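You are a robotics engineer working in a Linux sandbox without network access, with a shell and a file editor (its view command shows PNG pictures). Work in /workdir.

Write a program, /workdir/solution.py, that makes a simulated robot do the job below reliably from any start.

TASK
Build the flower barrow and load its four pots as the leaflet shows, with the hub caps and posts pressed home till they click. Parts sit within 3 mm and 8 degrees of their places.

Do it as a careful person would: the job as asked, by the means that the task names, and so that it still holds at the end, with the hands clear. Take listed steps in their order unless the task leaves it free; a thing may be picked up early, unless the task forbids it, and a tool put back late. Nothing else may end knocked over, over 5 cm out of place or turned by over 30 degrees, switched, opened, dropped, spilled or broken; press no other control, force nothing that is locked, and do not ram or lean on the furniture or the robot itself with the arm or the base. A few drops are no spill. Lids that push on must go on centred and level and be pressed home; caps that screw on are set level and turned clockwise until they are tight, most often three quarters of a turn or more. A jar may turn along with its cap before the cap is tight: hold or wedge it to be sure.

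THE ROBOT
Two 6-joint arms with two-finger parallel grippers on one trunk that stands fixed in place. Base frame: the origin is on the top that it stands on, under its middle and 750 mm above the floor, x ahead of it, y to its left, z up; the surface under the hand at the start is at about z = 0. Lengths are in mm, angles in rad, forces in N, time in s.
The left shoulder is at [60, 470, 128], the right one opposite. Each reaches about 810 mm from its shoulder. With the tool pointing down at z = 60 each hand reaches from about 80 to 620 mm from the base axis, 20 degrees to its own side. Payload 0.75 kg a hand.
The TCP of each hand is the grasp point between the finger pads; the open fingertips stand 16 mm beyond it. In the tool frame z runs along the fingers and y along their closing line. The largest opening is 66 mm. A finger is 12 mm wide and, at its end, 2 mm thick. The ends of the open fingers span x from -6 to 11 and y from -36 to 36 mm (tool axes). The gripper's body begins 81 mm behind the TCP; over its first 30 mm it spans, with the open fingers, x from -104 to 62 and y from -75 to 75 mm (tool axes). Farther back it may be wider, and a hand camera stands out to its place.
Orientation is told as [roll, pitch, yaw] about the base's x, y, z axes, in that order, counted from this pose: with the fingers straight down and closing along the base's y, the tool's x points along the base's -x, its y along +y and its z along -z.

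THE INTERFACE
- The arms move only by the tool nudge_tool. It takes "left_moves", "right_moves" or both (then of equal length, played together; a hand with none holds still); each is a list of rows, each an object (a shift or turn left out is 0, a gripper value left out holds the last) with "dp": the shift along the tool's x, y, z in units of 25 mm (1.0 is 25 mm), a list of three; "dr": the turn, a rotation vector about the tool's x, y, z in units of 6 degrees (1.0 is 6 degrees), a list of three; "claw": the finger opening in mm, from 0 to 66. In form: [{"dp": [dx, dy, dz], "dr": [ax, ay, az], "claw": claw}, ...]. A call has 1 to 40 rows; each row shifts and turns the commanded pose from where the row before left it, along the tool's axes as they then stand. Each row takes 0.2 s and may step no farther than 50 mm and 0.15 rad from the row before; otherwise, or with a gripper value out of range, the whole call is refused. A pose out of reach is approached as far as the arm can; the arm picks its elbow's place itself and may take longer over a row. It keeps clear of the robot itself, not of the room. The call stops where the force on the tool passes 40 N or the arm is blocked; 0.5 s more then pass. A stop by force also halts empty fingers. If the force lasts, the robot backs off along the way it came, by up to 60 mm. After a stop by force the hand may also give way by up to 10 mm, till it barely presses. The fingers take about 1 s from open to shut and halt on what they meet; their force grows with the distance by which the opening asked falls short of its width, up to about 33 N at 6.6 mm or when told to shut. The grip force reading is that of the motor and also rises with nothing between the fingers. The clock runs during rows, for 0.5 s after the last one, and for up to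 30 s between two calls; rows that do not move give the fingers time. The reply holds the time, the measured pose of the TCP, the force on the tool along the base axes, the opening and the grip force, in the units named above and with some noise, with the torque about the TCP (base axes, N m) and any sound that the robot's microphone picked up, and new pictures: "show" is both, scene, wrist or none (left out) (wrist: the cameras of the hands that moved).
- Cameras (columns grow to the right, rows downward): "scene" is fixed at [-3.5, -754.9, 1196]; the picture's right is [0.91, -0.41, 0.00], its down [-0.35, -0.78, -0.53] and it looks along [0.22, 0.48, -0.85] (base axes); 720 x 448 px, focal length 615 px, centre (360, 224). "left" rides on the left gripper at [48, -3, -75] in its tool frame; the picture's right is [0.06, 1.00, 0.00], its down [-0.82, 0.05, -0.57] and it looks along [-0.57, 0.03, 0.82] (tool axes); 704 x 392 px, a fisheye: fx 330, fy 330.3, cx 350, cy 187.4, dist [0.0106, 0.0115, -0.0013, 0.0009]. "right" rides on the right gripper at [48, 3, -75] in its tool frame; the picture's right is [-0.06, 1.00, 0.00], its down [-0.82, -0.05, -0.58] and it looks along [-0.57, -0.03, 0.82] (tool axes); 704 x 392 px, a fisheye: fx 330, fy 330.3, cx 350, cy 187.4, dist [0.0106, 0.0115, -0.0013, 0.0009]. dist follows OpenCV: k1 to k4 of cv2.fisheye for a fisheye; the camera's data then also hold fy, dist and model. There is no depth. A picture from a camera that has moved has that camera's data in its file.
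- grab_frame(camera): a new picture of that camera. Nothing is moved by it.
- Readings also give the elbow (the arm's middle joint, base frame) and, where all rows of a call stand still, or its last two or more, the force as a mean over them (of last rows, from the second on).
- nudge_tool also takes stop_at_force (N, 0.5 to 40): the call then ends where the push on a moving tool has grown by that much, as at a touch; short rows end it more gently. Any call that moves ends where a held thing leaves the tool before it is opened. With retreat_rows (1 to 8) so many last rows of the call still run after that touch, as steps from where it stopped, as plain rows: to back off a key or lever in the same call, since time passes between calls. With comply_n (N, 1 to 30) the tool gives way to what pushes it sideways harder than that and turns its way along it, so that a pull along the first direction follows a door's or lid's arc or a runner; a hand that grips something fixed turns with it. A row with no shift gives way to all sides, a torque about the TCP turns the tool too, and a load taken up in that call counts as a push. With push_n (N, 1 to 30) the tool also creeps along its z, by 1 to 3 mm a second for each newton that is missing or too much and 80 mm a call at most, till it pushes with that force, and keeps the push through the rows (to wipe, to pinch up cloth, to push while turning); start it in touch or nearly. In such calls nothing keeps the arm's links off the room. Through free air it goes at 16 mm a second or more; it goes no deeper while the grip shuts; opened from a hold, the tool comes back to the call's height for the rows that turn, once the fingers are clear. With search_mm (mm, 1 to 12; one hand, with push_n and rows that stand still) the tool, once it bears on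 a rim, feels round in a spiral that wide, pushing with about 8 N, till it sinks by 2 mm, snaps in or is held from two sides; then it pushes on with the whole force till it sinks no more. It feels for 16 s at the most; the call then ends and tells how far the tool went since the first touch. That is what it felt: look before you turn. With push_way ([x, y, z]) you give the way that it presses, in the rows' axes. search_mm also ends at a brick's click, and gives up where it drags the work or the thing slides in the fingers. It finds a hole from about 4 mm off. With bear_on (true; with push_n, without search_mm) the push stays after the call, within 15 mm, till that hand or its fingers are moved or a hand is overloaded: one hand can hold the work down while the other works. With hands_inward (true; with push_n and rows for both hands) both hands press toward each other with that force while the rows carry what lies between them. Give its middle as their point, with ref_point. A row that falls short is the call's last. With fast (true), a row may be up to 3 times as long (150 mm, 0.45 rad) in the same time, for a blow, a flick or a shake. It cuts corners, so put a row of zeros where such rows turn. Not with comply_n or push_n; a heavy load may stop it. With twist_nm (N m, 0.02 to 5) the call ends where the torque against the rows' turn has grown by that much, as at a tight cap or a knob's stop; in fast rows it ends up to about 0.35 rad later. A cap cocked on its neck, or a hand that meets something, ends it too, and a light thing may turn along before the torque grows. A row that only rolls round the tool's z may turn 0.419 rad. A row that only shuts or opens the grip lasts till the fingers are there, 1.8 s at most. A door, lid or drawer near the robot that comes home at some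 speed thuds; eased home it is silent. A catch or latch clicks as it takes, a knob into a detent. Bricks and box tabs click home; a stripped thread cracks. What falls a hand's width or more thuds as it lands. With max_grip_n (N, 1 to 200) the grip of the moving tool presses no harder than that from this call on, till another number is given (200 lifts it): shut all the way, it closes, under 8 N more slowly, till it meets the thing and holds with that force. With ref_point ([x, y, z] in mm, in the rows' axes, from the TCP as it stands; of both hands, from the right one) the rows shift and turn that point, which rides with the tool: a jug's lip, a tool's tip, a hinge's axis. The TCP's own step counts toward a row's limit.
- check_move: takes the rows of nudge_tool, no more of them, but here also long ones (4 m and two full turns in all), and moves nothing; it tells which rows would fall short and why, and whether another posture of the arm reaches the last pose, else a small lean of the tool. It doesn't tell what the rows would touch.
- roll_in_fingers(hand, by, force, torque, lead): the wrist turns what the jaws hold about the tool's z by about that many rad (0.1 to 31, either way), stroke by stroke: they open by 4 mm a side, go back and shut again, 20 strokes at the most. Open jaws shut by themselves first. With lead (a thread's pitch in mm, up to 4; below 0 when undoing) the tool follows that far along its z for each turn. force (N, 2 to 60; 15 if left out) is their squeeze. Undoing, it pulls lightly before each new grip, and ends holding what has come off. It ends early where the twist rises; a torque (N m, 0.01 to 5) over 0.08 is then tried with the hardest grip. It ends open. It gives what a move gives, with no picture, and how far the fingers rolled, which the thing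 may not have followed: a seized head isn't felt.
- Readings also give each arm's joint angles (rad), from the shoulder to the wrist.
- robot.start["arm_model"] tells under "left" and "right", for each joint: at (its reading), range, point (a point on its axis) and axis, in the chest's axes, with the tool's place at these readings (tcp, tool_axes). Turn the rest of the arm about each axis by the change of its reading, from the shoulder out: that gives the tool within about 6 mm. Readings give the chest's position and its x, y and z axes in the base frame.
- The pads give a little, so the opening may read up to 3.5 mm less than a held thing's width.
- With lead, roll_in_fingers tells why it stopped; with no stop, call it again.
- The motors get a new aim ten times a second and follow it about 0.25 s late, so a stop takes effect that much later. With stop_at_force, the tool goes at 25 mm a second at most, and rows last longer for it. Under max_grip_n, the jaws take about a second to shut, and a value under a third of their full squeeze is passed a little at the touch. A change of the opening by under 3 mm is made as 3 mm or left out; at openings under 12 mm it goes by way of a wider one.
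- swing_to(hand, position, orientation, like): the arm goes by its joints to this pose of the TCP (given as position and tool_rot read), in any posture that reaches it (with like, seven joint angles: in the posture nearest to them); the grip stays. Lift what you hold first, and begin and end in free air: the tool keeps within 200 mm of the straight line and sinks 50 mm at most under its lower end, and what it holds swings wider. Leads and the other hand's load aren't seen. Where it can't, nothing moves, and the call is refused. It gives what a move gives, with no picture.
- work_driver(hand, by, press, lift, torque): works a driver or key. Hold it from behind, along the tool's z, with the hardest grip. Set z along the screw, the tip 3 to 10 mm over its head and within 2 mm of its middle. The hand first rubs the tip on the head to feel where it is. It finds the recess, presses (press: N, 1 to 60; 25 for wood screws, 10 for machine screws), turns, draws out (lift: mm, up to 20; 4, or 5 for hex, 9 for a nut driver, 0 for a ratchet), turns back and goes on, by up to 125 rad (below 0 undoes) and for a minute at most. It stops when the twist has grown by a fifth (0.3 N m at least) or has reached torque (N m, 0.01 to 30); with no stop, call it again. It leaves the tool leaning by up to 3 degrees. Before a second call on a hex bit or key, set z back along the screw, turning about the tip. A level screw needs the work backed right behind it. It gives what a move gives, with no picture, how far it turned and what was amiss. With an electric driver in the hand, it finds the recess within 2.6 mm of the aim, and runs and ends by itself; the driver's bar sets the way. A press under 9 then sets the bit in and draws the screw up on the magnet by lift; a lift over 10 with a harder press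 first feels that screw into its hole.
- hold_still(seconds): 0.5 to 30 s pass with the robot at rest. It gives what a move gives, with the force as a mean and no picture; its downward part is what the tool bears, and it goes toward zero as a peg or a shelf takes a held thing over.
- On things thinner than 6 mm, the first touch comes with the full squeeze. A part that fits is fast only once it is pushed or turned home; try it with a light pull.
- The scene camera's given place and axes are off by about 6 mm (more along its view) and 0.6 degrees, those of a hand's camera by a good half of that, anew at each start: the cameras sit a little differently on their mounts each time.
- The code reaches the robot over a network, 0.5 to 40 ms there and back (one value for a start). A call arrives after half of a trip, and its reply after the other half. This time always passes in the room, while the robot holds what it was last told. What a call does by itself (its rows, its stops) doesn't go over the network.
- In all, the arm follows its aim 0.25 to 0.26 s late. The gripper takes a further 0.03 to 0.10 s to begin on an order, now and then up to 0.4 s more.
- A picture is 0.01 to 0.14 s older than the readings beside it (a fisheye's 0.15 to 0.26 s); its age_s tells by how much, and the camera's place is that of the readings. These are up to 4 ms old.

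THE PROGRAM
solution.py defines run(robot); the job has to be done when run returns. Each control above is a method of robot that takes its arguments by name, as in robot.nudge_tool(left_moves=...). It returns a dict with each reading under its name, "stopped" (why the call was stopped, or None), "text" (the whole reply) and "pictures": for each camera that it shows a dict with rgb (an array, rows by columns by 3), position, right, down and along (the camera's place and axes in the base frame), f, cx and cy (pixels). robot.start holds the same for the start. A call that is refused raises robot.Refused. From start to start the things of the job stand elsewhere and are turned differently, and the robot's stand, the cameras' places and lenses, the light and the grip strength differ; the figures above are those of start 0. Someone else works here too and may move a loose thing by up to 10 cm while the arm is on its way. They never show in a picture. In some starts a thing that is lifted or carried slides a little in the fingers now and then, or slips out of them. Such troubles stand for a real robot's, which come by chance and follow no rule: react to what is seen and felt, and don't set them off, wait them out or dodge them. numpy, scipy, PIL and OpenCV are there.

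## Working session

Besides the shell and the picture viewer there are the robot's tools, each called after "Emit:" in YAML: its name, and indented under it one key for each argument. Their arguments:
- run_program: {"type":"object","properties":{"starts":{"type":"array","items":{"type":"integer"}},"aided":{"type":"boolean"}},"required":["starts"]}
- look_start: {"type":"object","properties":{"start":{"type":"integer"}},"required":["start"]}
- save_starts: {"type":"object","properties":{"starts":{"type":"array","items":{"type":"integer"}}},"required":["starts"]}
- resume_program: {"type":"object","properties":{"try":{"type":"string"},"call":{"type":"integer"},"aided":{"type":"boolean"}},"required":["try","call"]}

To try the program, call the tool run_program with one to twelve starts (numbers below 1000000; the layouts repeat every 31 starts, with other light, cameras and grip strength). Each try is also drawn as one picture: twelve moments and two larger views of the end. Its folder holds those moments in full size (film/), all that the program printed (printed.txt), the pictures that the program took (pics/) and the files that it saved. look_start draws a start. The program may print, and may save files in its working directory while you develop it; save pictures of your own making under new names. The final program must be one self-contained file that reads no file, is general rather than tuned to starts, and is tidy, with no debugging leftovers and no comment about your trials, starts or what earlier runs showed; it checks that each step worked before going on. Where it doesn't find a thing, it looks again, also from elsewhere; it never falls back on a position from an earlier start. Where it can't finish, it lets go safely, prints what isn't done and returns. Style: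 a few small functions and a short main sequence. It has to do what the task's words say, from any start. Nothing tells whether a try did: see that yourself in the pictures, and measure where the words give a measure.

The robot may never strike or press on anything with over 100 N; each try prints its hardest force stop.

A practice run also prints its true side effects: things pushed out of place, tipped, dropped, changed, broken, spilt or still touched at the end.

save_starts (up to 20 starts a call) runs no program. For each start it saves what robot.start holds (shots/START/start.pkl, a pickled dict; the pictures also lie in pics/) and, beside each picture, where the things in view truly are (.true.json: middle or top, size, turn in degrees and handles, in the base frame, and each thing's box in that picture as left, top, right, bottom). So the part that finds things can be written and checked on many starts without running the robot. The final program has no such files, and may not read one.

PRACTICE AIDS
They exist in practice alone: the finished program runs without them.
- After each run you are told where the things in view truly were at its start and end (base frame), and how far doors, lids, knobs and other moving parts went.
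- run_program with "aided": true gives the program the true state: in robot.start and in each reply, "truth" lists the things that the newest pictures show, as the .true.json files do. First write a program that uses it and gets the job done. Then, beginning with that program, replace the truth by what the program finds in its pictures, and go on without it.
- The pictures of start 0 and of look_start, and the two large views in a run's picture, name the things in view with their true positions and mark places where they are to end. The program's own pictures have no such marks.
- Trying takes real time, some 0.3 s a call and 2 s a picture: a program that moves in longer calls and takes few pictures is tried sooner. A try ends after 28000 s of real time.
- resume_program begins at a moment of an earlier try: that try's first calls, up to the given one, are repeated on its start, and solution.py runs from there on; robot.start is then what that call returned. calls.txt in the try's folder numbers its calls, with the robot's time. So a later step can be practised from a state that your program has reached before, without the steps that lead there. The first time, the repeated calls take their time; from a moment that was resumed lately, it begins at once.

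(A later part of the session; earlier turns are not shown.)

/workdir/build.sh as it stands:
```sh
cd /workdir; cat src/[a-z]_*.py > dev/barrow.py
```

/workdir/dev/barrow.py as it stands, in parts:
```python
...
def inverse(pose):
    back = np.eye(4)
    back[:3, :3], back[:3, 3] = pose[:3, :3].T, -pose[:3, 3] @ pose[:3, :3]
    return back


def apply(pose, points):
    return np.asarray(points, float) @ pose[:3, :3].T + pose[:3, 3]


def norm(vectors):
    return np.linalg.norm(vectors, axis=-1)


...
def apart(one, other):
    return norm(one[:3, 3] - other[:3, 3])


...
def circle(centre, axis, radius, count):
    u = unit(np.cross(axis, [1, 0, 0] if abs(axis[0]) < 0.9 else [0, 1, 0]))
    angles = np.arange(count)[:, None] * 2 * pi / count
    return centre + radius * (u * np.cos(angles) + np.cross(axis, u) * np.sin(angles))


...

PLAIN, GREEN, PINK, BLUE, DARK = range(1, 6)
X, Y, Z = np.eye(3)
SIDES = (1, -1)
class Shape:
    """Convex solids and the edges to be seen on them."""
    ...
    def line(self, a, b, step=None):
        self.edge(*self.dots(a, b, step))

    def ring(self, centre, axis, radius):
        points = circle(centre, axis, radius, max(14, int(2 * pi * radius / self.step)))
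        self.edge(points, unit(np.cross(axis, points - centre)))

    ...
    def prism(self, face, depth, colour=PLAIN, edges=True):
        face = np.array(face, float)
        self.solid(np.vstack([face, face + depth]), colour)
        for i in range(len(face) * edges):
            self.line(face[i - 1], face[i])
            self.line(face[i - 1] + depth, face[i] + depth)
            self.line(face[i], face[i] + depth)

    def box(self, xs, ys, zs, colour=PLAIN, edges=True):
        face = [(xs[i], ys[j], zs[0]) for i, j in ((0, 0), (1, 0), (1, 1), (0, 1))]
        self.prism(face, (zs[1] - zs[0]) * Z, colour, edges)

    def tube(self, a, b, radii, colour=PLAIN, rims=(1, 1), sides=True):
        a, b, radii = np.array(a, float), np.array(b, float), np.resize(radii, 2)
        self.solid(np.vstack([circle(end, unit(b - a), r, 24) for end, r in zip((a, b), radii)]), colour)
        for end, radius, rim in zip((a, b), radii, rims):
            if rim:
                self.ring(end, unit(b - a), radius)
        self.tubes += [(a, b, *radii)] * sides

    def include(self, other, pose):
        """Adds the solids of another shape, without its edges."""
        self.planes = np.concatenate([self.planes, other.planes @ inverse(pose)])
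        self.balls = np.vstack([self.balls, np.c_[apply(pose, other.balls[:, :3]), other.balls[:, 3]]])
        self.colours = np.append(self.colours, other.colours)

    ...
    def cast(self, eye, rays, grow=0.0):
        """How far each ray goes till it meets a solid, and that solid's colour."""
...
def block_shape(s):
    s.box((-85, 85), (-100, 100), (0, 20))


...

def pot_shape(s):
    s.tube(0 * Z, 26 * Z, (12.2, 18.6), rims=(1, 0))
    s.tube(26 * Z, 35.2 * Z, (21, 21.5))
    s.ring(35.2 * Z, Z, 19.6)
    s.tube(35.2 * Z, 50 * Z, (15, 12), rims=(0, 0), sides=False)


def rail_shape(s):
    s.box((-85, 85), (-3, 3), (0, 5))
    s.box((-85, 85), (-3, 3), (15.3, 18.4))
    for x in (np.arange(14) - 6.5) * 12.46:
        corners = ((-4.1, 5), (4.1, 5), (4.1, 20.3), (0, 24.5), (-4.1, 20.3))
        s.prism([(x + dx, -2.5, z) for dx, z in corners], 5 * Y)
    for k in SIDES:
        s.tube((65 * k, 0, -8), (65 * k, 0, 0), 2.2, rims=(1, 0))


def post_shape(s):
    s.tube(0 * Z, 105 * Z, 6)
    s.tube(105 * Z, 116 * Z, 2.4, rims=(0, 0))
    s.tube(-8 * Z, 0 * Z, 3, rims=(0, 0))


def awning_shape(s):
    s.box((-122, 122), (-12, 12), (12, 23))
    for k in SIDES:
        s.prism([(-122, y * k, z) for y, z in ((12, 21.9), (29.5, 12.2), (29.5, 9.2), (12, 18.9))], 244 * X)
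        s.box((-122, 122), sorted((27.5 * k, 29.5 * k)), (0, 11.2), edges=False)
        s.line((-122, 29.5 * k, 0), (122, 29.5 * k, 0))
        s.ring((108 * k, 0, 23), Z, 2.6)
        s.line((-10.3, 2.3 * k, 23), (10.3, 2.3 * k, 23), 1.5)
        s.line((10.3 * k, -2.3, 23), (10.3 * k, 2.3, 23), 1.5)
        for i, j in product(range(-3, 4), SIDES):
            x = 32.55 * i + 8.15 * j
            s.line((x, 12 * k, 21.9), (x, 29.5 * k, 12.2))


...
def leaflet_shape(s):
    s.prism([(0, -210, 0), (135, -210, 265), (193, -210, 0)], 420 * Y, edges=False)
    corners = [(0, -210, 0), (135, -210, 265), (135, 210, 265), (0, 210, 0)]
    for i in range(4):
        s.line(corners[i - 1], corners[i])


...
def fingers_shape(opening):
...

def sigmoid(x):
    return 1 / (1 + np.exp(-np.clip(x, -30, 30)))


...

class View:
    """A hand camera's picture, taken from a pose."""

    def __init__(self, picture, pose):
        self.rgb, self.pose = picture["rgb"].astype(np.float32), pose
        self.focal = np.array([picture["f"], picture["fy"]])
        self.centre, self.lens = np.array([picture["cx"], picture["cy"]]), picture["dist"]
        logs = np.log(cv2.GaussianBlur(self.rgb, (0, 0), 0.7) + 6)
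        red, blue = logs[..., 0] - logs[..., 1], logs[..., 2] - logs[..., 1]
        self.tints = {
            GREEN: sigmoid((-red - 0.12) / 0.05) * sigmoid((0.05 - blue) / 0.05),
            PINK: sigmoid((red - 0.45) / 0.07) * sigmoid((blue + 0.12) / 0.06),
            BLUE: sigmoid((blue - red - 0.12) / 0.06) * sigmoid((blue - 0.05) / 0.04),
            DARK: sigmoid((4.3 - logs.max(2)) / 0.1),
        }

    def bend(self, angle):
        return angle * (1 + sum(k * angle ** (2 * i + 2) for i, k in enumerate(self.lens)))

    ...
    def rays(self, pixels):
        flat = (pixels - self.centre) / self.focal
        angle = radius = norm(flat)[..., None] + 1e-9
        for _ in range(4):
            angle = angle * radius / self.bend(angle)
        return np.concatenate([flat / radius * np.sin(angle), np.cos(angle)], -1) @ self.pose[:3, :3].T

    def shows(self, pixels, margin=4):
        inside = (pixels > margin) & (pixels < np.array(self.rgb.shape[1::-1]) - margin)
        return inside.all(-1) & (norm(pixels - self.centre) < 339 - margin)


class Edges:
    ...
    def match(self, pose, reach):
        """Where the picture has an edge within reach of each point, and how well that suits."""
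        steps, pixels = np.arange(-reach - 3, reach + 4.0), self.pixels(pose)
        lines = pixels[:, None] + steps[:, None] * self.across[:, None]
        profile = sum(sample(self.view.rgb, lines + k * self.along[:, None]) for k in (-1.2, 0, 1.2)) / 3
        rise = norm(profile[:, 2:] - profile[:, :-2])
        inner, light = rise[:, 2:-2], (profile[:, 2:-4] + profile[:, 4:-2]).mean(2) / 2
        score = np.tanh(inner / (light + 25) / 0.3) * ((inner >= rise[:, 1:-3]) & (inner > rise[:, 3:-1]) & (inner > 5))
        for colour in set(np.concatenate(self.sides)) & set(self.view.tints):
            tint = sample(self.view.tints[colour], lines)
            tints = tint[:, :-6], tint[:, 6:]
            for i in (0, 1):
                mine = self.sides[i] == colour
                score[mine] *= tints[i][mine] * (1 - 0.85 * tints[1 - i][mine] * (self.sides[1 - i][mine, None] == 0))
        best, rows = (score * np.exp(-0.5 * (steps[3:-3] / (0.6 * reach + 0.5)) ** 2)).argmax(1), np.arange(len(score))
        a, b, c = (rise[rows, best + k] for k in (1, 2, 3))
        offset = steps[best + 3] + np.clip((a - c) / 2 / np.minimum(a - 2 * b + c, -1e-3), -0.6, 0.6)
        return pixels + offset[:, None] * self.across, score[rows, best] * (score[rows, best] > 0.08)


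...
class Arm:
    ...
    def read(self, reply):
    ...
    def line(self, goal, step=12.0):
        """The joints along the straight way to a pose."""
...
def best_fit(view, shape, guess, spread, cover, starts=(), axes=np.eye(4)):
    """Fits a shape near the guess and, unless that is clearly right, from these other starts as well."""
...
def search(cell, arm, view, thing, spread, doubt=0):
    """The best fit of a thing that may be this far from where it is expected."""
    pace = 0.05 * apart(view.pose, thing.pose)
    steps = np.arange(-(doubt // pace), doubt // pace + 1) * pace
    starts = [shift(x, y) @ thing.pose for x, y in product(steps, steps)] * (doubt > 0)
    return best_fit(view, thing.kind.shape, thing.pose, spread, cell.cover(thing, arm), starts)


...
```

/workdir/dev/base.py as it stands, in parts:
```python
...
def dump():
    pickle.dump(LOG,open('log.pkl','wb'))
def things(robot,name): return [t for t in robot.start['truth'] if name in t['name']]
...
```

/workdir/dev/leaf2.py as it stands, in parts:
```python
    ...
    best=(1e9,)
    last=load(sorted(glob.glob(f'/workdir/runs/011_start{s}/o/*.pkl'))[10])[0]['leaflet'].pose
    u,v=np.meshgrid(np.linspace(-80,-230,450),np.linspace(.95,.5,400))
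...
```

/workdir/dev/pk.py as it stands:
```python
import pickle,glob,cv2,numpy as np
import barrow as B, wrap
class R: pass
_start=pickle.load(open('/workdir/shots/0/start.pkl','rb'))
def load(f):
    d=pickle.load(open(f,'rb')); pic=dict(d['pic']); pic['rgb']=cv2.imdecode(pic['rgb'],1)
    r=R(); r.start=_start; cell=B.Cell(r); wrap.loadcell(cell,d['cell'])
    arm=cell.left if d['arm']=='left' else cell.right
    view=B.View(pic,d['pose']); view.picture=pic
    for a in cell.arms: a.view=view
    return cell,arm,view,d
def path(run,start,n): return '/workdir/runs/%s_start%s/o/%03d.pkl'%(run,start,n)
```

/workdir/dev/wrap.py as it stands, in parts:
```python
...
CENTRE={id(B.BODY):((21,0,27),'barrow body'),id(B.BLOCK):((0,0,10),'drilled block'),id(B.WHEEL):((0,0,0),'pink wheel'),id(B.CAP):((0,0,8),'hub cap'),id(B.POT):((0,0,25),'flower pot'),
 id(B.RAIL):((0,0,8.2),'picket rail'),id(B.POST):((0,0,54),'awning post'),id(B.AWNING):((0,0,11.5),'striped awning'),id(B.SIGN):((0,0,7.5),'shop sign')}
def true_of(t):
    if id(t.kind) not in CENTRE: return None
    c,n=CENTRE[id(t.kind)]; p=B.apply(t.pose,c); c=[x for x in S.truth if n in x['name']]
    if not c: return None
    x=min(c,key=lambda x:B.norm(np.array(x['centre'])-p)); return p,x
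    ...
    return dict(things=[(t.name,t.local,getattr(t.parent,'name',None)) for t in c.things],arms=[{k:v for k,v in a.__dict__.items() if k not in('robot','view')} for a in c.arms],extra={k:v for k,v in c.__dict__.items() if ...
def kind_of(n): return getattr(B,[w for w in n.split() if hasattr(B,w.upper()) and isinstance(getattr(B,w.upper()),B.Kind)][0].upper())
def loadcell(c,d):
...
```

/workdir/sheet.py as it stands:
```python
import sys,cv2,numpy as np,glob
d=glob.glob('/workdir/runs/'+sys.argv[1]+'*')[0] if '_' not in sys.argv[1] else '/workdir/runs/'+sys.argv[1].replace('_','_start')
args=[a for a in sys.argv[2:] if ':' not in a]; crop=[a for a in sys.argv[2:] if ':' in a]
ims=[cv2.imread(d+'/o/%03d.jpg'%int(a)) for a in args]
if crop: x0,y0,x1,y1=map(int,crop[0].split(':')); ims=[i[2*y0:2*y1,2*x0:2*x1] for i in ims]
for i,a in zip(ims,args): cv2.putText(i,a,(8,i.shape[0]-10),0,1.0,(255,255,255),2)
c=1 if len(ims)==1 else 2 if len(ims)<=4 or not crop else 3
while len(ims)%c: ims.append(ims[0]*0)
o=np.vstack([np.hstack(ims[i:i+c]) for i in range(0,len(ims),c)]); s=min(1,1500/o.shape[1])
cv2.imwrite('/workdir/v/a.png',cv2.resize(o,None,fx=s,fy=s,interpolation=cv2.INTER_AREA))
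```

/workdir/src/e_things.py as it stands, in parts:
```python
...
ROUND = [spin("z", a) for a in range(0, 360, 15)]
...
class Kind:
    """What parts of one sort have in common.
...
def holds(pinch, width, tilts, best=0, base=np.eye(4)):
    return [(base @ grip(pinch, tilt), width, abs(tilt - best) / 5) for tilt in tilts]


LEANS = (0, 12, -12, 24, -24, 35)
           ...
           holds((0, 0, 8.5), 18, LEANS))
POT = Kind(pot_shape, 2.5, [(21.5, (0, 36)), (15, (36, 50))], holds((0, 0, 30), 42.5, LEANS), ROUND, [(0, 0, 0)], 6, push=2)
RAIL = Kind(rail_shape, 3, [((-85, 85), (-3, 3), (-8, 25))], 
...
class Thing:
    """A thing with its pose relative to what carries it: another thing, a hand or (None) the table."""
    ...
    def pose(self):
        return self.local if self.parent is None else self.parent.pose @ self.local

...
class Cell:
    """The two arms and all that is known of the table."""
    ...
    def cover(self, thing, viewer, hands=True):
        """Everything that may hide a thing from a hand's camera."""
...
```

View /workdir/v/a.png

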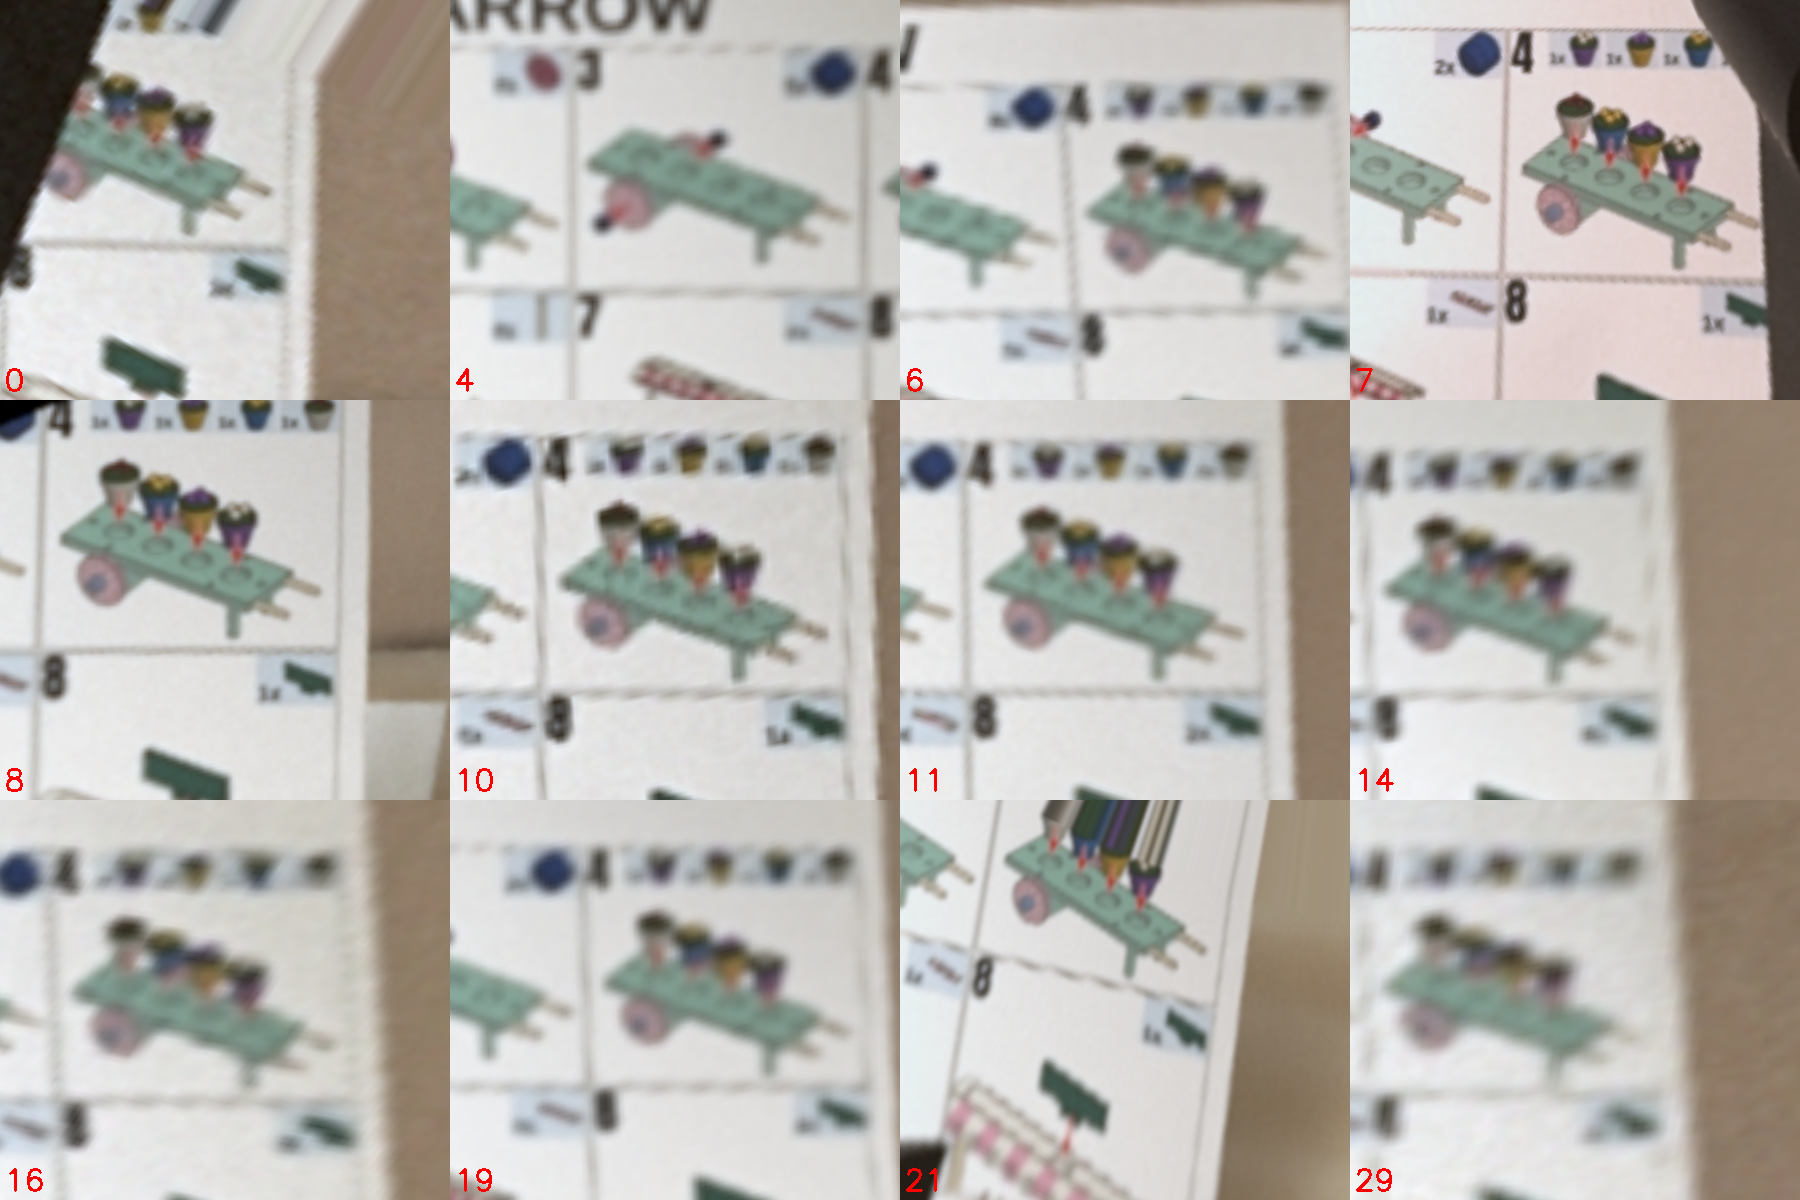

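```bash
cd /workdir/dev; cat > col.py <<'E'
from pk import *
import collections
S=collections.defaultdict(list); TAB=[]
u,v=np.meshgrid(np.arange(6,700,3.),np.arange(6,388,3.)); px=np.c_[u.ravel(),v.ravel()]
for s in (0,4,6,7,8,10,11,14,16,19,21,29):
    for f in sorted(glob.glob(f'/workdir/runs/011_start{s}/o/*.pkl'))[11:40:2]:
        cell,arm,view,d=load(f); e=view.pose[:3,3]; p=px[view.shows(px,10)]; rays=view.rays(p)
        allc=cell.cover(None,arm); dep,_=allc.cast(e,rays,5); dep0,_=allc.cast(e,rays,0)
        fd,_=B.Shape.cast((lambda s:(s.include(B.fingers_shape(arm.width),arm.pose),s)[1])(B.Shape()),e,rays,3)
        t=-e[2]/rays[:,2]; P=e+t[:,None]*rays
        tab=(t>0)&np.isinf(dep)&(P[:,0]>60)&(P[:,0]<560)&(abs(P[:,1])<400)
        if tab.sum()<500: continue
        L=np.log(view.rgb[p[:,1].astype(int),p[:,0].astype(int)]+6); F=np.c_[L[:,0]-L[:,1],L[:,2]-L[:,1],L[:,1]]
        m=np.median(F[tab],0); TAB.append([s,*m]); F=F-m; S['table'].append(F[tab][::30])
        for th in cell.things[3:]:
            sh=th.kind.shape
            if not len(sh.planes): continue
            sh=B.copy(sh); sh.colours=np.arange(len(sh.colours))+1
            inv=B.inverse(th.pose); dd,c=sh.cast(B.apply(inv,e),rays@th.pose[:3,:3],-1.2)
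            ok=np.isfinite(dd)&(dd<dep0+6)&np.isinf(fd)&(dd<420)
            for k in set(c[ok]):
                n=th.name.rstrip(' 12')
                key=n+(' %d'%k if 'pot' in n else ' wood' if n=='body' and sh.colours[k-1] and th.kind.shape.colours[k-1]!=B.GREEN else '')
                x=F[ok&(c==k)]; S[key].append(x[::max(1,len(x)//150)])
np.set_printoptions(precision=2,suppress=True)
T=np.array(TAB); print('table abs',np.percentile(T[:,1:],[2,50,98],axis=0).T)
for k in sorted(S):
    x=np.vstack(S[k]); print('%-13s'%k,len(x),*np.percentile(x,[10,30,50,70,90],axis=0).T)
pickle.dump({k:np.vstack(v) for k,v in S.items()},open('/tmp/col.pkl','wb'))
im=np.full((3*330,6*300,3),255,np.uint8)
for i,k in enumerate([k for k in sorted(S) if not k.endswith('pot 1')][:18]):
    x=np.vstack(S[k]); ox,oy=i%6*300,i//6*330
    for g in np.arange(-1,1.6,.5): cv2.line(im,(int(ox+100+g*100),oy),(int(ox+100+g*100),oy+300),(200,200,200) if g else (0,0,0)); cv2.line(im,(ox,int(oy+150-g*100)),(ox+290,int(oy+150-g*100)),(200,200,200) if g else (0,0,0))
    for a,b,l in x[np.random.permutation(len(x))[:4000]]:
        c=np.clip(np.exp([b-.35+l*.7,l*.7,a+.2+l*.7])*150,0,255)
        if -1<a<1.95 and -1.5<b<1.5: cv2.circle(im,(int(ox+100+a*100),int(oy+150-b*100)),1,tuple(map(int,c)),-1)
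    cv2.putText(im,k,(ox+4,oy+322),0,.7,(0,0,0),1)
cv2.imwrite('/workdir/v/a.png',im)
E
python col.py
```

```text
table abs [[ 0.08  0.16  0.22]
 [-0.31 -0.27 -0.2 ]
 [ 4.83  5.13  5.46]]
awning        13033 [-0.11 -0.07 -0.04  0.15  0.57] [0.09 0.11 0.14 0.24 0.44] [-0.59 -0.21  0.06  0.24  0.37]
block         14253 [0.04 0.12 0.15 0.19 0.28] [-0.41 -0.23 -0.19 -0.15 -0.08] [-0.98 -0.53 -0.22 -0.08  0.1 ]
blue pot 1    1131 [-0.59 -0.53 -0.47 -0.42 -0.21] [0.26 0.39 0.41 0.44 0.47] [-1.35 -1.15 -1.03 -0.89 -0.67]
blue pot 2    4167 [-0.52 -0.46 -0.41 -0.38 -0.06] [-0.53 -0.4  -0.22  0.34  0.47] [-1.46 -0.99 -0.79 -0.64 -0.39]
blue pot 3    4039 [-0.38  0.05  0.13  0.16  0.21] [-0.98 -0.8  -0.68 -0.52 -0.28] [-1.44 -0.96 -0.67 -0.43 -0.18]
body          26883 [-0.61 -0.56 -0.53 -0.48 -0.36] [-0.1   0.01  0.04  0.06  0.08] [-1.23 -0.56 -0.23 -0.06  0.08]
body wood     9466 [-0.06  0.02  0.05  0.08  0.13] [-0.2  -0.13 -0.1  -0.06 -0.01] [-1.02 -0.37 -0.1   0.06  0.24]
cap           2214 [-0.4  -0.35 -0.31 -0.18 -0.01] [0.04 0.47 0.6  0.64 0.67] [-1.37 -0.96 -0.74 -0.62 -0.24]
leaflet       16816 [-0.15 -0.08 -0.07 -0.05  0.02] [0.   0.1  0.13 0.14 0.17] [-0.5   0.    0.13  0.23  0.33]
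post          8116 [0.03 0.09 0.12 0.15 0.21] [-0.31 -0.24 -0.2  -0.15 -0.04] [-1.09 -0.81 -0.59 -0.35 -0.13]
purple pot 1  839 [0.03 0.21 0.25 0.27 0.3 ] [0.05 0.42 0.49 0.53 0.59] [-1.49 -1.34 -1.24 -1.12 -0.6 ]
purple pot 2  2753 [-0.4  -0.19  0.04  0.2   0.27] [-0.4  -0.05  0.3   0.53  0.61] [-1.15 -0.95 -0.82 -0.67 -0.32]
purple pot 3  2779 [-0.39 -0.07 -0.04 -0.03  0.  ] [-0.39 -0.02  0.06  0.08  0.11] [-1.11 -0.68 -0.21  0.04  0.21]
rail          8357 [-0.05  0.01  0.06  0.1   0.14] [-0.17 -0.1  -0.05  0.02  0.09] [-0.79 -0.49 -0.33 -0.17  0.09]
sign          2609 [-0.45 -0.28 -0.17 -0.04  0.11] [-0.21 -0.16 -0.12 -0.08  0.03] [-0.96 -0.64 -0.43 -0.22 -0.04]
table         24020 [-0.04 -0.01  0.    0.01  0.03] [-0.04 -0.02  0.    0.02  0.04] [-0.25 -0.08  0.    0.06  0.2 ]
wheel         10110 [0.15 0.37 0.54 0.61 0.66] [-0.02  0.15  0.28  0.38  0.43] [-1.26 -0.96 -0.75 -0.5  -0.16]
white pot 1   701 [-0.05 -0.01  0.01  0.02  0.05] [-0.05 -0.02  0.    0.03  0.05] [-0.85 -0.68 -0.59 -0.49 -0.38]
white pot 2   4880 [-0.41 -0.37 -0.17 -0.06  0.03] [-0.47 -0.38 -0.16  0.04  0.11] [-1.35 -1.   -0.79 -0.41 -0.05]
white pot 3   4831 [-0.36  0.26  0.71  0.88  1.11] [-0.4  -0.01  0.15  0.25  0.39] [-2.03 -1.66 -1.44 -1.21 -0.85]
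yellow pot 1  598 [0.08 0.14 0.16 0.17 0.2 ] [-1.07 -0.99 -0.94 -0.85 -0.22] [-1.   -0.87 -0.75 -0.62 -0.44]
yellow pot 2  2605 [-0.4  -0.35 -0.02  0.06  0.17] [-0.85 -0.61 -0.42 -0.34  0.36] [-1.3  -0.97 -0.77 -0.46 -0.12]
yellow pot 3  2374 [-0.29  0.09  0.21  0.27  0.34] [-0.31  0.47  0.66  0.76  0.85] [-1.74 -1.33 -1.12 -0.95 -0.66]
```

View /workdir/v/a.png

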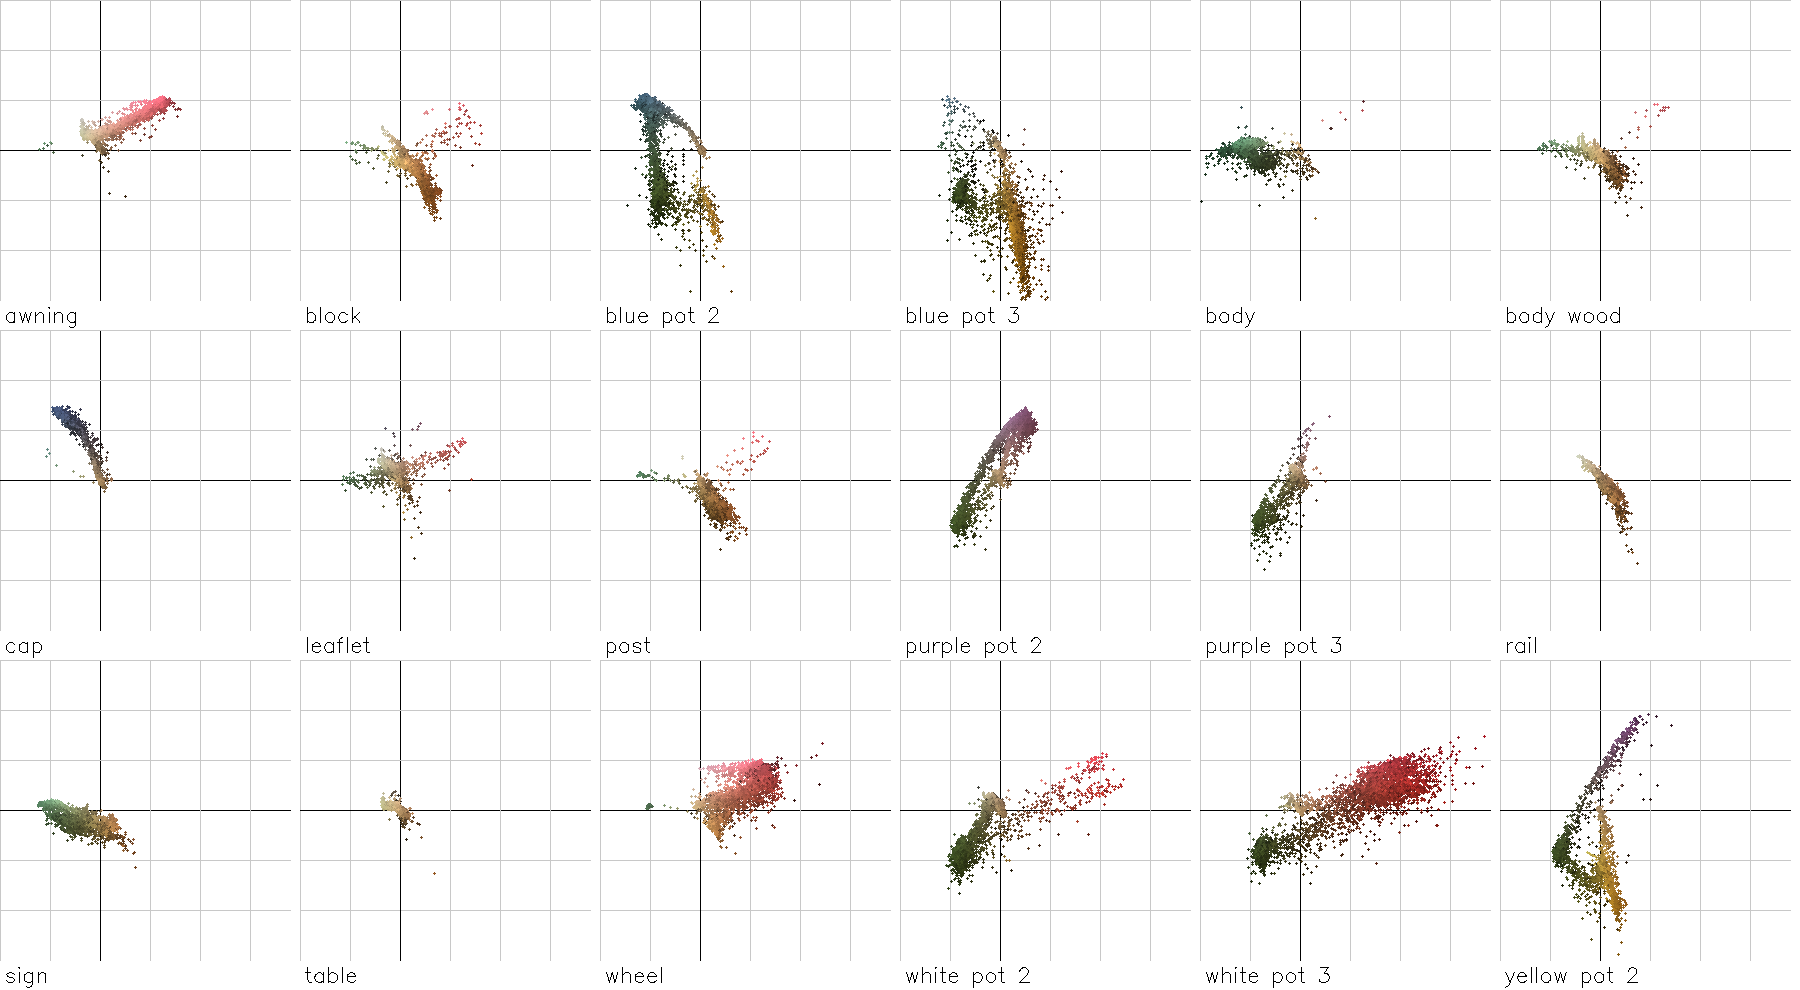

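```bash
cd /workdir/dev; cat > moves.py <<'E'
import pickle,glob,sys,numpy as np
for dd in sorted(glob.glob(f'/workdir/runs/{sys.argv[1]}_start*')):
    log=open(dd+'/log.txt').read().split('\n'); last={}; out=[]
    picked={}
    for l in log:
        w=l.split()
        if len(w)>4 and w[2]=='pick_up': picked.setdefault(w[5] if w[5]=='pot' and 0 else w[4],int(w[0]))
    for f in sorted(glob.glob(dd+'/o/*.pkl')):
        d=pickle.load(open(f,'rb'))
        for t in d['truth']:
            key=[k for k in picked if k in t['name'].split() and picked[k]+3<d['call']]
            if key: continue
            L=last.setdefault(t['name'],[]); c=np.array(t['centre']); many=t['name'] in('hub cap','pink wheel','picket rail','awning post')
            if not any(np.linalg.norm(c-x)<2.5 for x,_ in L):
                if len(L)>=1+many: out.append('%s #%s->%s %s->%s tilt %s'%(t['name'],min(L,key=lambda x:np.linalg.norm(c-x[0]))[1],f[-7:-4],min(L,key=lambda x:np.linalg.norm(c-x[0]))[0],c,t['tilt']))
                L.append([c,f[-7:-4]])
            else: [x for x in L if np.linalg.norm(c-x[0])<2.5][0][1]=f[-7:-4]
    print(dd[-7:],*out[:5],sep='\n   ')
E
python moves.py 011
```

```text
_start0
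start10
start11
start14
   picket rail #029->030 [256. 332.  28.]->[251. 333.  28.] tilt 0
   picket rail #029->030 [298. 317.  28.]->[293. 318.  28.] tilt 0
   shop sign #029->030 [333. 250.  28.]->[328. 251.  28.] tilt 0
   awning post #029->030 [368. 350.  74.]->[363. 352.  74.] tilt 0
   awning post #029->030 [350. 299.  74.]->[345. 300.  74.] tilt 0
start16
start19
start21
start29
   barrow body #022->023 [271.  56.  27.]->[270.  53.  27.] tilt 0
   barrow body #024->025 [270.  53.  27.]->[268.  47.  27.] tilt 0
   barrow body #028->029 [268.  47.  27.]->[268.  50.  27.] tilt 0
_start4
_start6
   hub cap #020->021 [277.  -5.   8.]->[216.  58.   8.] tilt 0
_start7
_start8
   barrow body #031->032 [292.  15.  27.]->[297.  13.  27.] tilt 0
```

```bash
cd /workdir; for s in 6 19 4; do grep -B3 "isn't where" runs/011_start$s/log.txt | grep -e LOOK -e search | cut -c1-170 | head -8; done
```

```text
  50  173.8         LOOK #21 right
  50  173.8         search cap 1 q 0.00 n 0 moved [0. 0. 0. 0. 0. 0.]  [est-true [ 61. -63.   0.] yaw -2.0 tilt 0.0/0]
  60  198.8         LOOK #23 right
  60  198.8         search cap 1 q 0.00 n 0 moved [0. 0. 0. 0. 0. 0.]  [est-true [ 61. -63.   0.] yaw -2.0 tilt 0.0/0]
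  70  222.0         LOOK #25 right
  70  222.0         search cap 1 q 0.00 n 0 moved [0. 0. 0. 0. 0. 0.]  [est-true [ 61. -63.   0.] yaw -2.0 tilt 0.0/0]
  80  244.6         LOOK #27 right
  80  244.6         search cap 1 q 0.00 n 0 moved [0. 0. 0. 0. 0. 0.]  [est-true [ 61. -63.   0.] yaw -2.0 tilt 0.0/0]
 142  353.0   LOOK #40 right
 142  353.0   search purple pot q 0.43 n 56 moved [ 0.2 -0.4 -0.7  0.5  0.3 -0. ]  [est-true [-0.7 -0.1 -0.7] yaw -0.0 tilt 0.6/0]
 152  372.7   LOOK #42 right
 152  372.7   search purple pot q 0.44 n 57 moved [ 0.2 -0.8 -0.4  0.7  0.2  0. ]  [est-true [-1.1  0.2 -0.4] yaw 0.0 tilt 0.7/0]
 162  396.0   LOOK #44 right
 162  396.0   search purple pot q 0.44 n 58 moved [ 1.  -5.3 -1.2 -0.5  0.   0. ]  [est-true [-5.1  1.1 -1.2] yaw 0.0 tilt 0.5/0]
 172  415.6   LOOK #46 right
 172  415.6   search purple pot q 0.47 n 61 moved [ 0.3 -1.1 -0.8  0.5 -0.1  0. ]  [est-true [-1.4  0.3 -0.8] yaw 0.0 tilt 0.6/0]
 238  498.7   search body q 0.90 n 9 moved [ 0.2  0.   0.  -0.  -0.  -0.3]  [est-true [-3.9 -0.8 -0.4] yaw -0.1 tilt 0.6/0]
 248  535.2   search body q 0.46 n 6 moved [-2.2  0.6 -0.  -0.  -0.   0.3]  [est-true [ 2.1 -0.8 -0. ] yaw 0.3 tilt 0.0/0]
 258  569.9   search body q 0.53 n 10 moved [-1.9 -0.2 -0.3 -0.   0.1  0.6]  [est-true [ 1.8 -0.1 -0.4] yaw 0.6 tilt 0.1/0]
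 268  602.6   search body q 0.83 n 10 moved [-0.2  0.6 -0.1  0.   0.   0.2]  [est-true [ 0.2 -0.7 -0.2] yaw 0.2 tilt 0.0/0]
```

```bash
cd /workdir; python sheet.py 011_19 40 46 31 36 200:40:500:280
```

```text
(no output)
```

View /workdir/v/a.png

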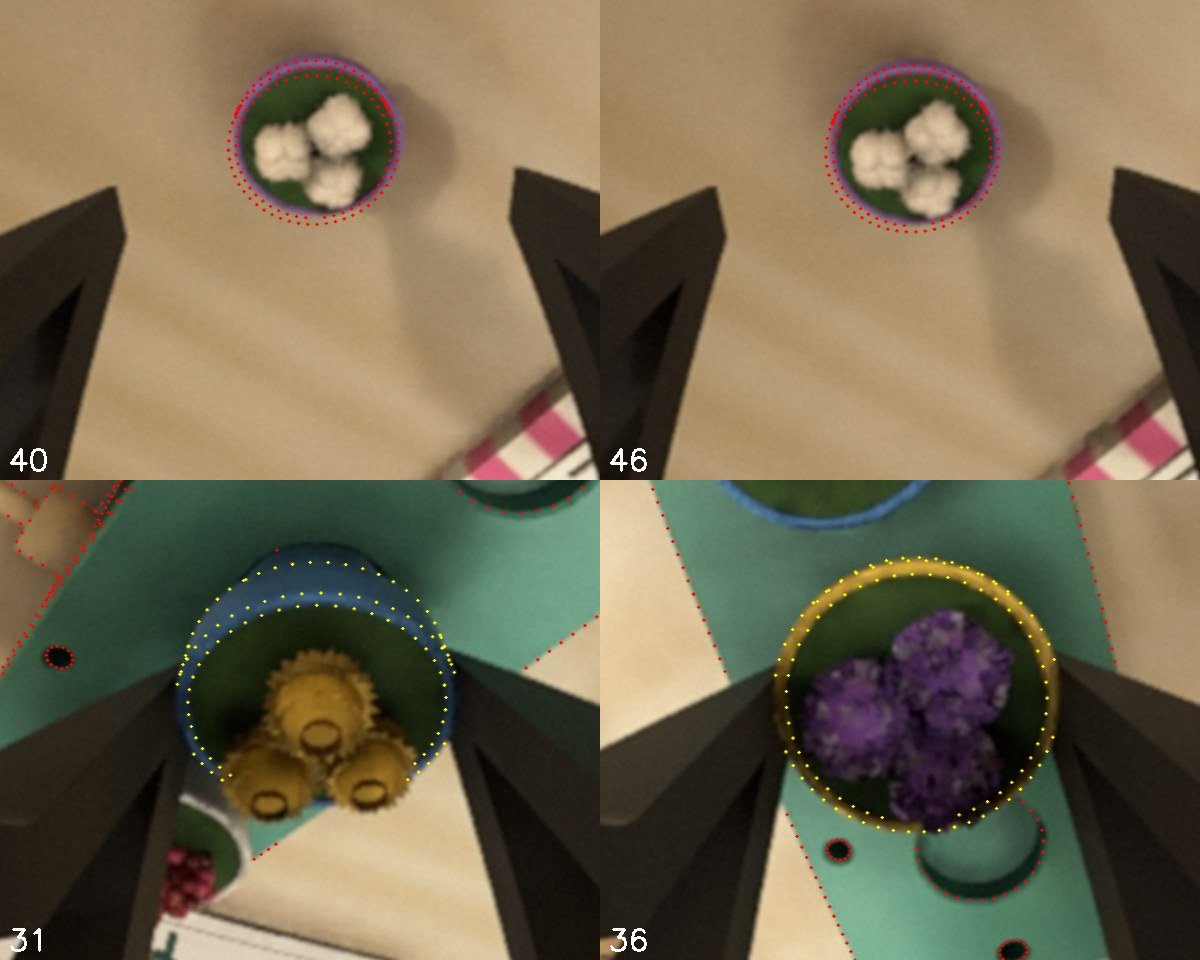

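```bash
cd /workdir; cp -r src src_v1; cp dev/barrow.py dev/barrow_v1.py; python - <<'E'
import re
def sub(f,a,b,n=1):
    s=open(f).read(); assert a in s,(f,a); open(f,'w').write(s.replace(a,b) if n==0 else s.replace(a,b,n))
f='src/b_shapes.py'
sub(f,"PLAIN, GREEN, PINK, BLUE, DARK = range(1, 6)\n","PLAIN, WOOD, WHITE, GREY, TAN, PALE, PRINT, GREEN, MOSS, PINK, BLUE, PURPLE, YELLOW, DARK = range(1, 15)\n")
sub(f,"s.box((-85, 85), (-100, 100), (0, 20))","s.box((-85, 85), (-100, 100), (0, 20), TAN)")
sub(f,'''def pot_shape(s):
    s.tube(0 * Z, 26 * Z, (12.2, 18.6), rims=(1, 0))
    s.tube(26 * Z, 35.2 * Z, (21, 21.5))
    s.ring(35.2 * Z, Z, 19.6)
    s.tube(35.2 * Z, 50 * Z, (15, 12), rims=(0, 0), sides=False)
''','''def pot_shape(s, clay, flowers):
    s.tube(0 * Z, 26 * Z, (12.2, 18.6), clay, rims=(1, 0))
    s.tube(26 * Z, 35.2 * Z, (21, 21.5), clay)
    s.tube(35 * Z, 35.3 * Z, 19.6, MOSS, rims=(0, 1), sides=False)
    s.tube(36 * Z, 48 * Z, 16, rims=(0, 0), sides=False)
    s.tube(47 * Z, 48.5 * Z, 11, flowers, rims=(0, 0), sides=False)
''')
sub(f,'''    s.box((-85, 85), (-3, 3), (0, 5))
    s.box((-85, 85), (-3, 3), (15.3, 18.4))''','''    s.box((-85, 85), (-3, 3), (0, 5), WHITE)
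    s.box((-85, 85), (-3, 3), (15.3, 18.4), WHITE)''')
sub(f,"for dx, z in corners], 5 * Y)","for dx, z in corners], 5 * Y, WHITE)")
sub(f,"s.tube(0 * Z, 105 * Z, 6)","s.tube(0 * Z, 105 * Z, 6, TAN)")
sub(f,'''    s.box((-122, 122), (-12, 12), (12, 23))
    for k in SIDES:
        s.prism([(-122, y * k, z) for y, z in ((12, 21.9), (29.5, 12.2), (29.5, 9.2), (12, 18.9))], 244 * X)
        s.box((-122, 122), sorted((27.5 * k, 29.5 * k)), (0, 11.2), edges=False)
''','''    s.box((-122, 122), (-12, 12), (12, 23), WHITE)
    for k in SIDES:
        slope = [(0, y * k, z) for y, z in ((12, 21.9), (29.5, 12.2), (29.5, 9.2), (12, 18.9))]
        s.prism(slope - 122 * X, 244 * X, WHITE)
        s.box((-122, 122), sorted((27.5 * k, 29.5 * k)), (0, 11.2), edges=False)
''')
sub(f,'''        for i, j in product(range(-3, 4), SIDES):
            x = 32.55 * i + 8.15 * j
            s.line((x, 12 * k, 21.9), (x, 29.5 * k, 12.2))
''','''        for x in np.arange(-3, 4) * 32.55 - 8.15:
            s.prism(slope + x * X + 0.05 * Z, 16.3 * X, PINK, edges=False)
            s.line(slope[0] + x * X, slope[1] + x * X)
            s.line(slope[0] + (x + 16.3) * X, slope[1] + (x + 16.3) * X)
''')
sub(f,"420 * Y, edges=False)","420 * Y, PRINT, edges=False)")
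f='src/c_vision.py'
s=open(f).read()
a=s.index("        logs = np.log("); b=s.index("    def bend")
s=s[:a]+"        self.tints = tints_of(self.rgb)\n\n"+s[b:]
s=s.replace('''class View:''','''def tints_of(rgb):
    """How much each pixel is of each colour; the table's own hue tells the cast of the light."""
    logs = np.log(cv2.GaussianBlur(rgb, (0, 0), 0.7) + 6)
    hues, dark = logs[..., ::2] - logs[..., 1:2], sigmoid((4.3 - logs.max(2)) / 0.1)
    lit, cast = hues[(dark < 0.1) & (rgb.max(2) < 250)][::7], np.array([0.16, -0.27])
    for width in (0.06, 0.04, 0.03):
        weights = np.exp(-0.5 * (norm(lit - cast) / width) ** 2)
        cast = (weights @ lit + 30 * cast) / (weights.sum() + 30)
    odds = {colour: np.exp(-0.5 * (norm(hues - cast - hue) / width) ** 2).astype(np.float32) for colour, (*hue, width) in HUES.items()}
    total = sum(odds.values()) + 1e-3
    tints = {colour: odds[colour] / total * (1 - dark * (colour < GREEN)) for colour in odds}
    return {**tints, DARK: dark, PALE: tints[WOOD] + tints[WHITE], PRINT: tints[WHITE]}


class View:''')
s=s.replace('''def sigmoid''','''HUES = {WOOD: (0, 0, 0.045), WHITE: (-0.07, 0.12, 0.05), GREY: (-0.15, 0.3, 0.06), TAN: (0.14, -0.2, 0.07),
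        GREEN: (-0.52, 0, 0.14), MOSS: (-0.38, -0.45, 0.12), PINK: (0.65, 0.33, 0.18), BLUE: (-0.41, 0.54, 0.13),
        PURPLE: (0.2, 0.6, 0.14), YELLOW: (0.16, -0.85, 0.17)}


def sigmoid''',1)
s=s.replace("for colour in set(np.concatenate(self.sides)) & set(self.view.tints):","for colour in set(np.concatenate(self.sides)) - set(range(GREEN)):")
open(f,'w').write(s)
f='src/e_things.py'
sub(f,'POT = Kind(pot_shape, 2.5, [(21.5, (0, 36)), (15, (36, 50))], holds((0, 0, 30), 42.5, LEANS), ROUND, [(0, 0, 0)], 6, push=2)',
'''POTS = {name: Kind(lambda s: pot_shape(s, *colours), 2.5, [(21.5, (0, 36)), (15, (36, 50))], holds((0, 0, 30), 42.5, LEANS), ROUND, [(0, 0, 0)], 6, push=2)
        for name, colours in (("white pot", (PLAIN, PINK)), ("blue pot", (BLUE, YELLOW)), ("yellow pot", (YELLOW, PURPLE)), ("purple pot", (PURPLE, PALE)))}
POT = POTS["white pot"]''')
sub('dev/wrap.py',"def kind_of(n): return","def kind_of(n): return B.POTS[n] if n in B.POTS else")
sub('dev/wrap.py',"def true_of(t):","for k in B.POTS.values(): CENTRE[id(k)]=CENTRE[id(B.POT)]\ndef true_of(t):")
E
sh build.sh; cd dev; cat > refit.py <<'E'
"""re-run the logged sightings of a run with the old and the new code"""
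import sys,re,glob,pickle,collections,importlib,numpy as np,cv2
import barrow as N, barrow_v1 as O, wrap, pk
res=collections.defaultdict(list)
def cellof(B,d):
    r=pk.R(); r.start=pk._start; c=B.Cell(r)
    def kind(n): return B.POTS[n] if n in getattr(B,'POTS',{}) else getattr(B,[w for w in n.split() if isinstance(getattr(B,w.upper(),0),B.Kind)][0].upper())
    c.things=[B.Thing(n,kind(n),L) for n,L,p in d['things']]
    for t,(n,L,p) in zip(c.things,d['things']): t.parent=c.left if p=='left' else c.right if p=='right' else c[p] if p else None
    for a,x in zip(c.arms,d['arms']): a.__dict__.update(x)
    return c
for dd in sorted(glob.glob('/workdir/runs/011_start*')):
    n=0; cnt=collections.Counter()
    for l in open(dd+'/log.txt'):
        m=re.search(r'LOOK #(\d+)',l)
        if m: n=int(m[1])
        m=re.search(r'(search|sight_load) (.*) q ',l)
        if not m or n<21: continue
        cnt[m[1]+m[2]]+=1
        if cnt[m[1]+m[2]]>4: continue
        d=pickle.load(open(dd+'/o/%03d.pkl'%n,'rb')); pic=dict(d['pic']); pic['rgb']=cv2.imdecode(pic['rgb'],1); row=[]
        for B in (O,N):
            c=cellof(B,d['cell']); arm=getattr(c,d['arm']); v=B.View(pic,d['pose']); t=c[m[2]]
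            f=B.best_fit(v,t.kind.shape,t.pose,(4,4,1,1,1,2),c.cover(t,arm)); row+=[f.quality,f.count,f.pose]
        res[m[1]+' '+m[2].rstrip(' 12')].append([row[0],row[3],row[1],row[4],N.apart(row[2],row[5])])
        if row[3]<row[0]-.15 or N.apart(row[2],row[5])>1.5: print(dd[-7:],n,m[1],m[2],np.round(res[m[1]+' '+m[2].rstrip(' 12')][-1],2).tolist())
np.set_printoptions(precision=2,suppress=True)
for k,v in sorted(res.items()): print('%-22s'%k,len(v),np.mean(v,0),np.min(v,0)[:2])
E
time python refit.py
```

```text
_start0 22 search wheel 1 [0.74, 0.67, 131.0, 126.0, 4.0]
start11 27 search blue pot [0.34, 0.84, 47.0, 107.0, 4.27]
start11 33 search yellow pot [0.38, 0.9, 49.0, 95.0, 2.34]
start11 39 search purple pot [0.5, 0.84, 65.0, 91.0, 2.16]
start11 41 search purple pot [0.5, 0.86, 66.0, 93.0, 1.97]
start11 42 sight_load purple pot [0.54, 0.85, 53.0, 72.0, 3.38]
start14 22 search wheel 1 [0.65, 0.82, 99.0, 125.0, 2.13]
start14 29 search wheel 2 [0.59, 0.46, 90.0, 85.0, 5.56]
start19 28 search blue pot [0.39, 0.82, 51.0, 99.0, 2.5]
start19 33 search blue pot [0.36, 0.94, 43.0, 98.0, 2.31]
start19 34 search yellow pot [0.38, 0.68, 46.0, 75.0, 2.25]
start19 40 search purple pot [0.43, 0.78, 56.0, 84.0, 2.55]
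start19 42 search purple pot [0.44, 0.81, 57.0, 87.0, 2.4]
start19 44 search purple pot [0.37, 0.76, 48.0, 82.0, 2.26]
start19 46 search purple pot [0.47, 0.81, 61.0, 87.0, 2.32]
start21 39 search awning [0.76, 0.57, 381.0, 285.0, 2.31]
start29 24 sight_load wheel 1 [0.62, 0.46, 53.0, 39.0, 2.4]
_start4 22 search white pot [0.47, 0.9, 61.0, 108.0, 2.39]
_start4 28 search blue pot [0.38, 0.08, 48.0, 8.0, 1.6]
_start4 34 search yellow pot [0.41, 0.92, 53.0, 99.0, 6.06]
_start4 40 search purple pot [0.42, 0.86, 49.0, 95.0, 1.82]
search awning          13 [  0.91   0.89 388.92 379.08   0.22] [0.76 0.57]
search block           19 [ 0.91  0.91 78.37 78.37  0.  ] [0.51 0.51]
search blue pot        6 [ 0.51  0.71 63.   79.83  1.85] [0.34 0.08]
search body            41 [  0.85   0.86 238.85 241.37   0.05] [0.44 0.44]
search cap             5 [ 0.17  0.17 17.6  17.8   0.02] [0. 0.]
search post            18 [ 0.74  0.74 80.56 80.56  0.  ] [0. 0.]
search purple pot      9 [ 0.56  0.85 69.11 91.89  1.74] [0.37 0.76]
search rail            4 [  0.75   0.75 315.25 315.25   0.  ] [0.71 0.71]
search sign            6 [  0.96   0.94 133.33 130.67   0.11] [0.9  0.85]
search wheel           6 [  0.68   0.7  117.17 132.83   2.18] [0.35 0.46]
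search white pot       6 [ 0.72  0.8  83.67 87.5   0.5 ] [0.4  0.46]
search yellow pot      6 [ 0.67  0.85 81.83 93.17  1.85] [0.38 0.68]
sight_load awning      12 [  0.85   0.8  422.67 393.33   0.02] [0.81 0.67]
sight_load blue pot    12 [ 0.83  0.83 89.17 80.42  0.15] [0.74 0.74]
sight_load post        31 [ 0.88  0.88 80.61 80.61  0.  ] [0.65 0.65]
sight_load purple pot  8 [ 0.82  0.89 84.   71.12  0.56] [0.54 0.81]
sight_load rail        12 [  0.67   0.67 203.5  203.5    0.  ] [0.64 0.64]
sight_load sign        12 [ 0.82  0.82 91.08 90.67  0.19] [0.64 0.63]
sight_load wheel       13 [ 0.77  0.74 94.62 92.08  0.38] [0.16 0.16]
sight_load white pot   12 [ 0.8   0.84 83.92 72.    0.38] [0.78 0.77]
sight_load yellow pot  12 [ 0.84  0.87 85.33 71.92  0.17] [0.69 0.67]
real	0m52.526s
user	0m49.967s
sys	0m2.610s
```

```bash
cd /workdir/dev; cat > tint.py <<'E'
from pk import *
import sys
COL={B.WOOD:(150,190,220),B.WHITE:(255,255,255),B.GREY:(128,128,128),B.TAN:(0,120,230),B.GREEN:(120,255,0),B.MOSS:(0,100,0),B.PINK:(150,0,255),B.BLUE:(255,60,0),B.PURPLE:(255,0,160),B.YELLOW:(0,255,255)}
out=[]
for a in sys.argv[1:]:
    r,n=a.split(':'); cell,arm,v,d=load(path(*r.split('_'),int(n)))
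    t=sum(v.tints[c][...,None]*np.array(k) for c,k in COL.items())
    out.append(np.vstack([v.rgb[...,::-1],t]).astype(np.uint8))
cv2.imwrite('/workdir/v/a.png',cv2.resize(np.hstack(out),None,fx=min(1,1900/704/len(out)),fy=min(1,1900/704/len(out)),interpolation=cv2.INTER_AREA))
E
python tint.py 011_4:28 011_21:39 011_14:29
```

```text
(no output)
```

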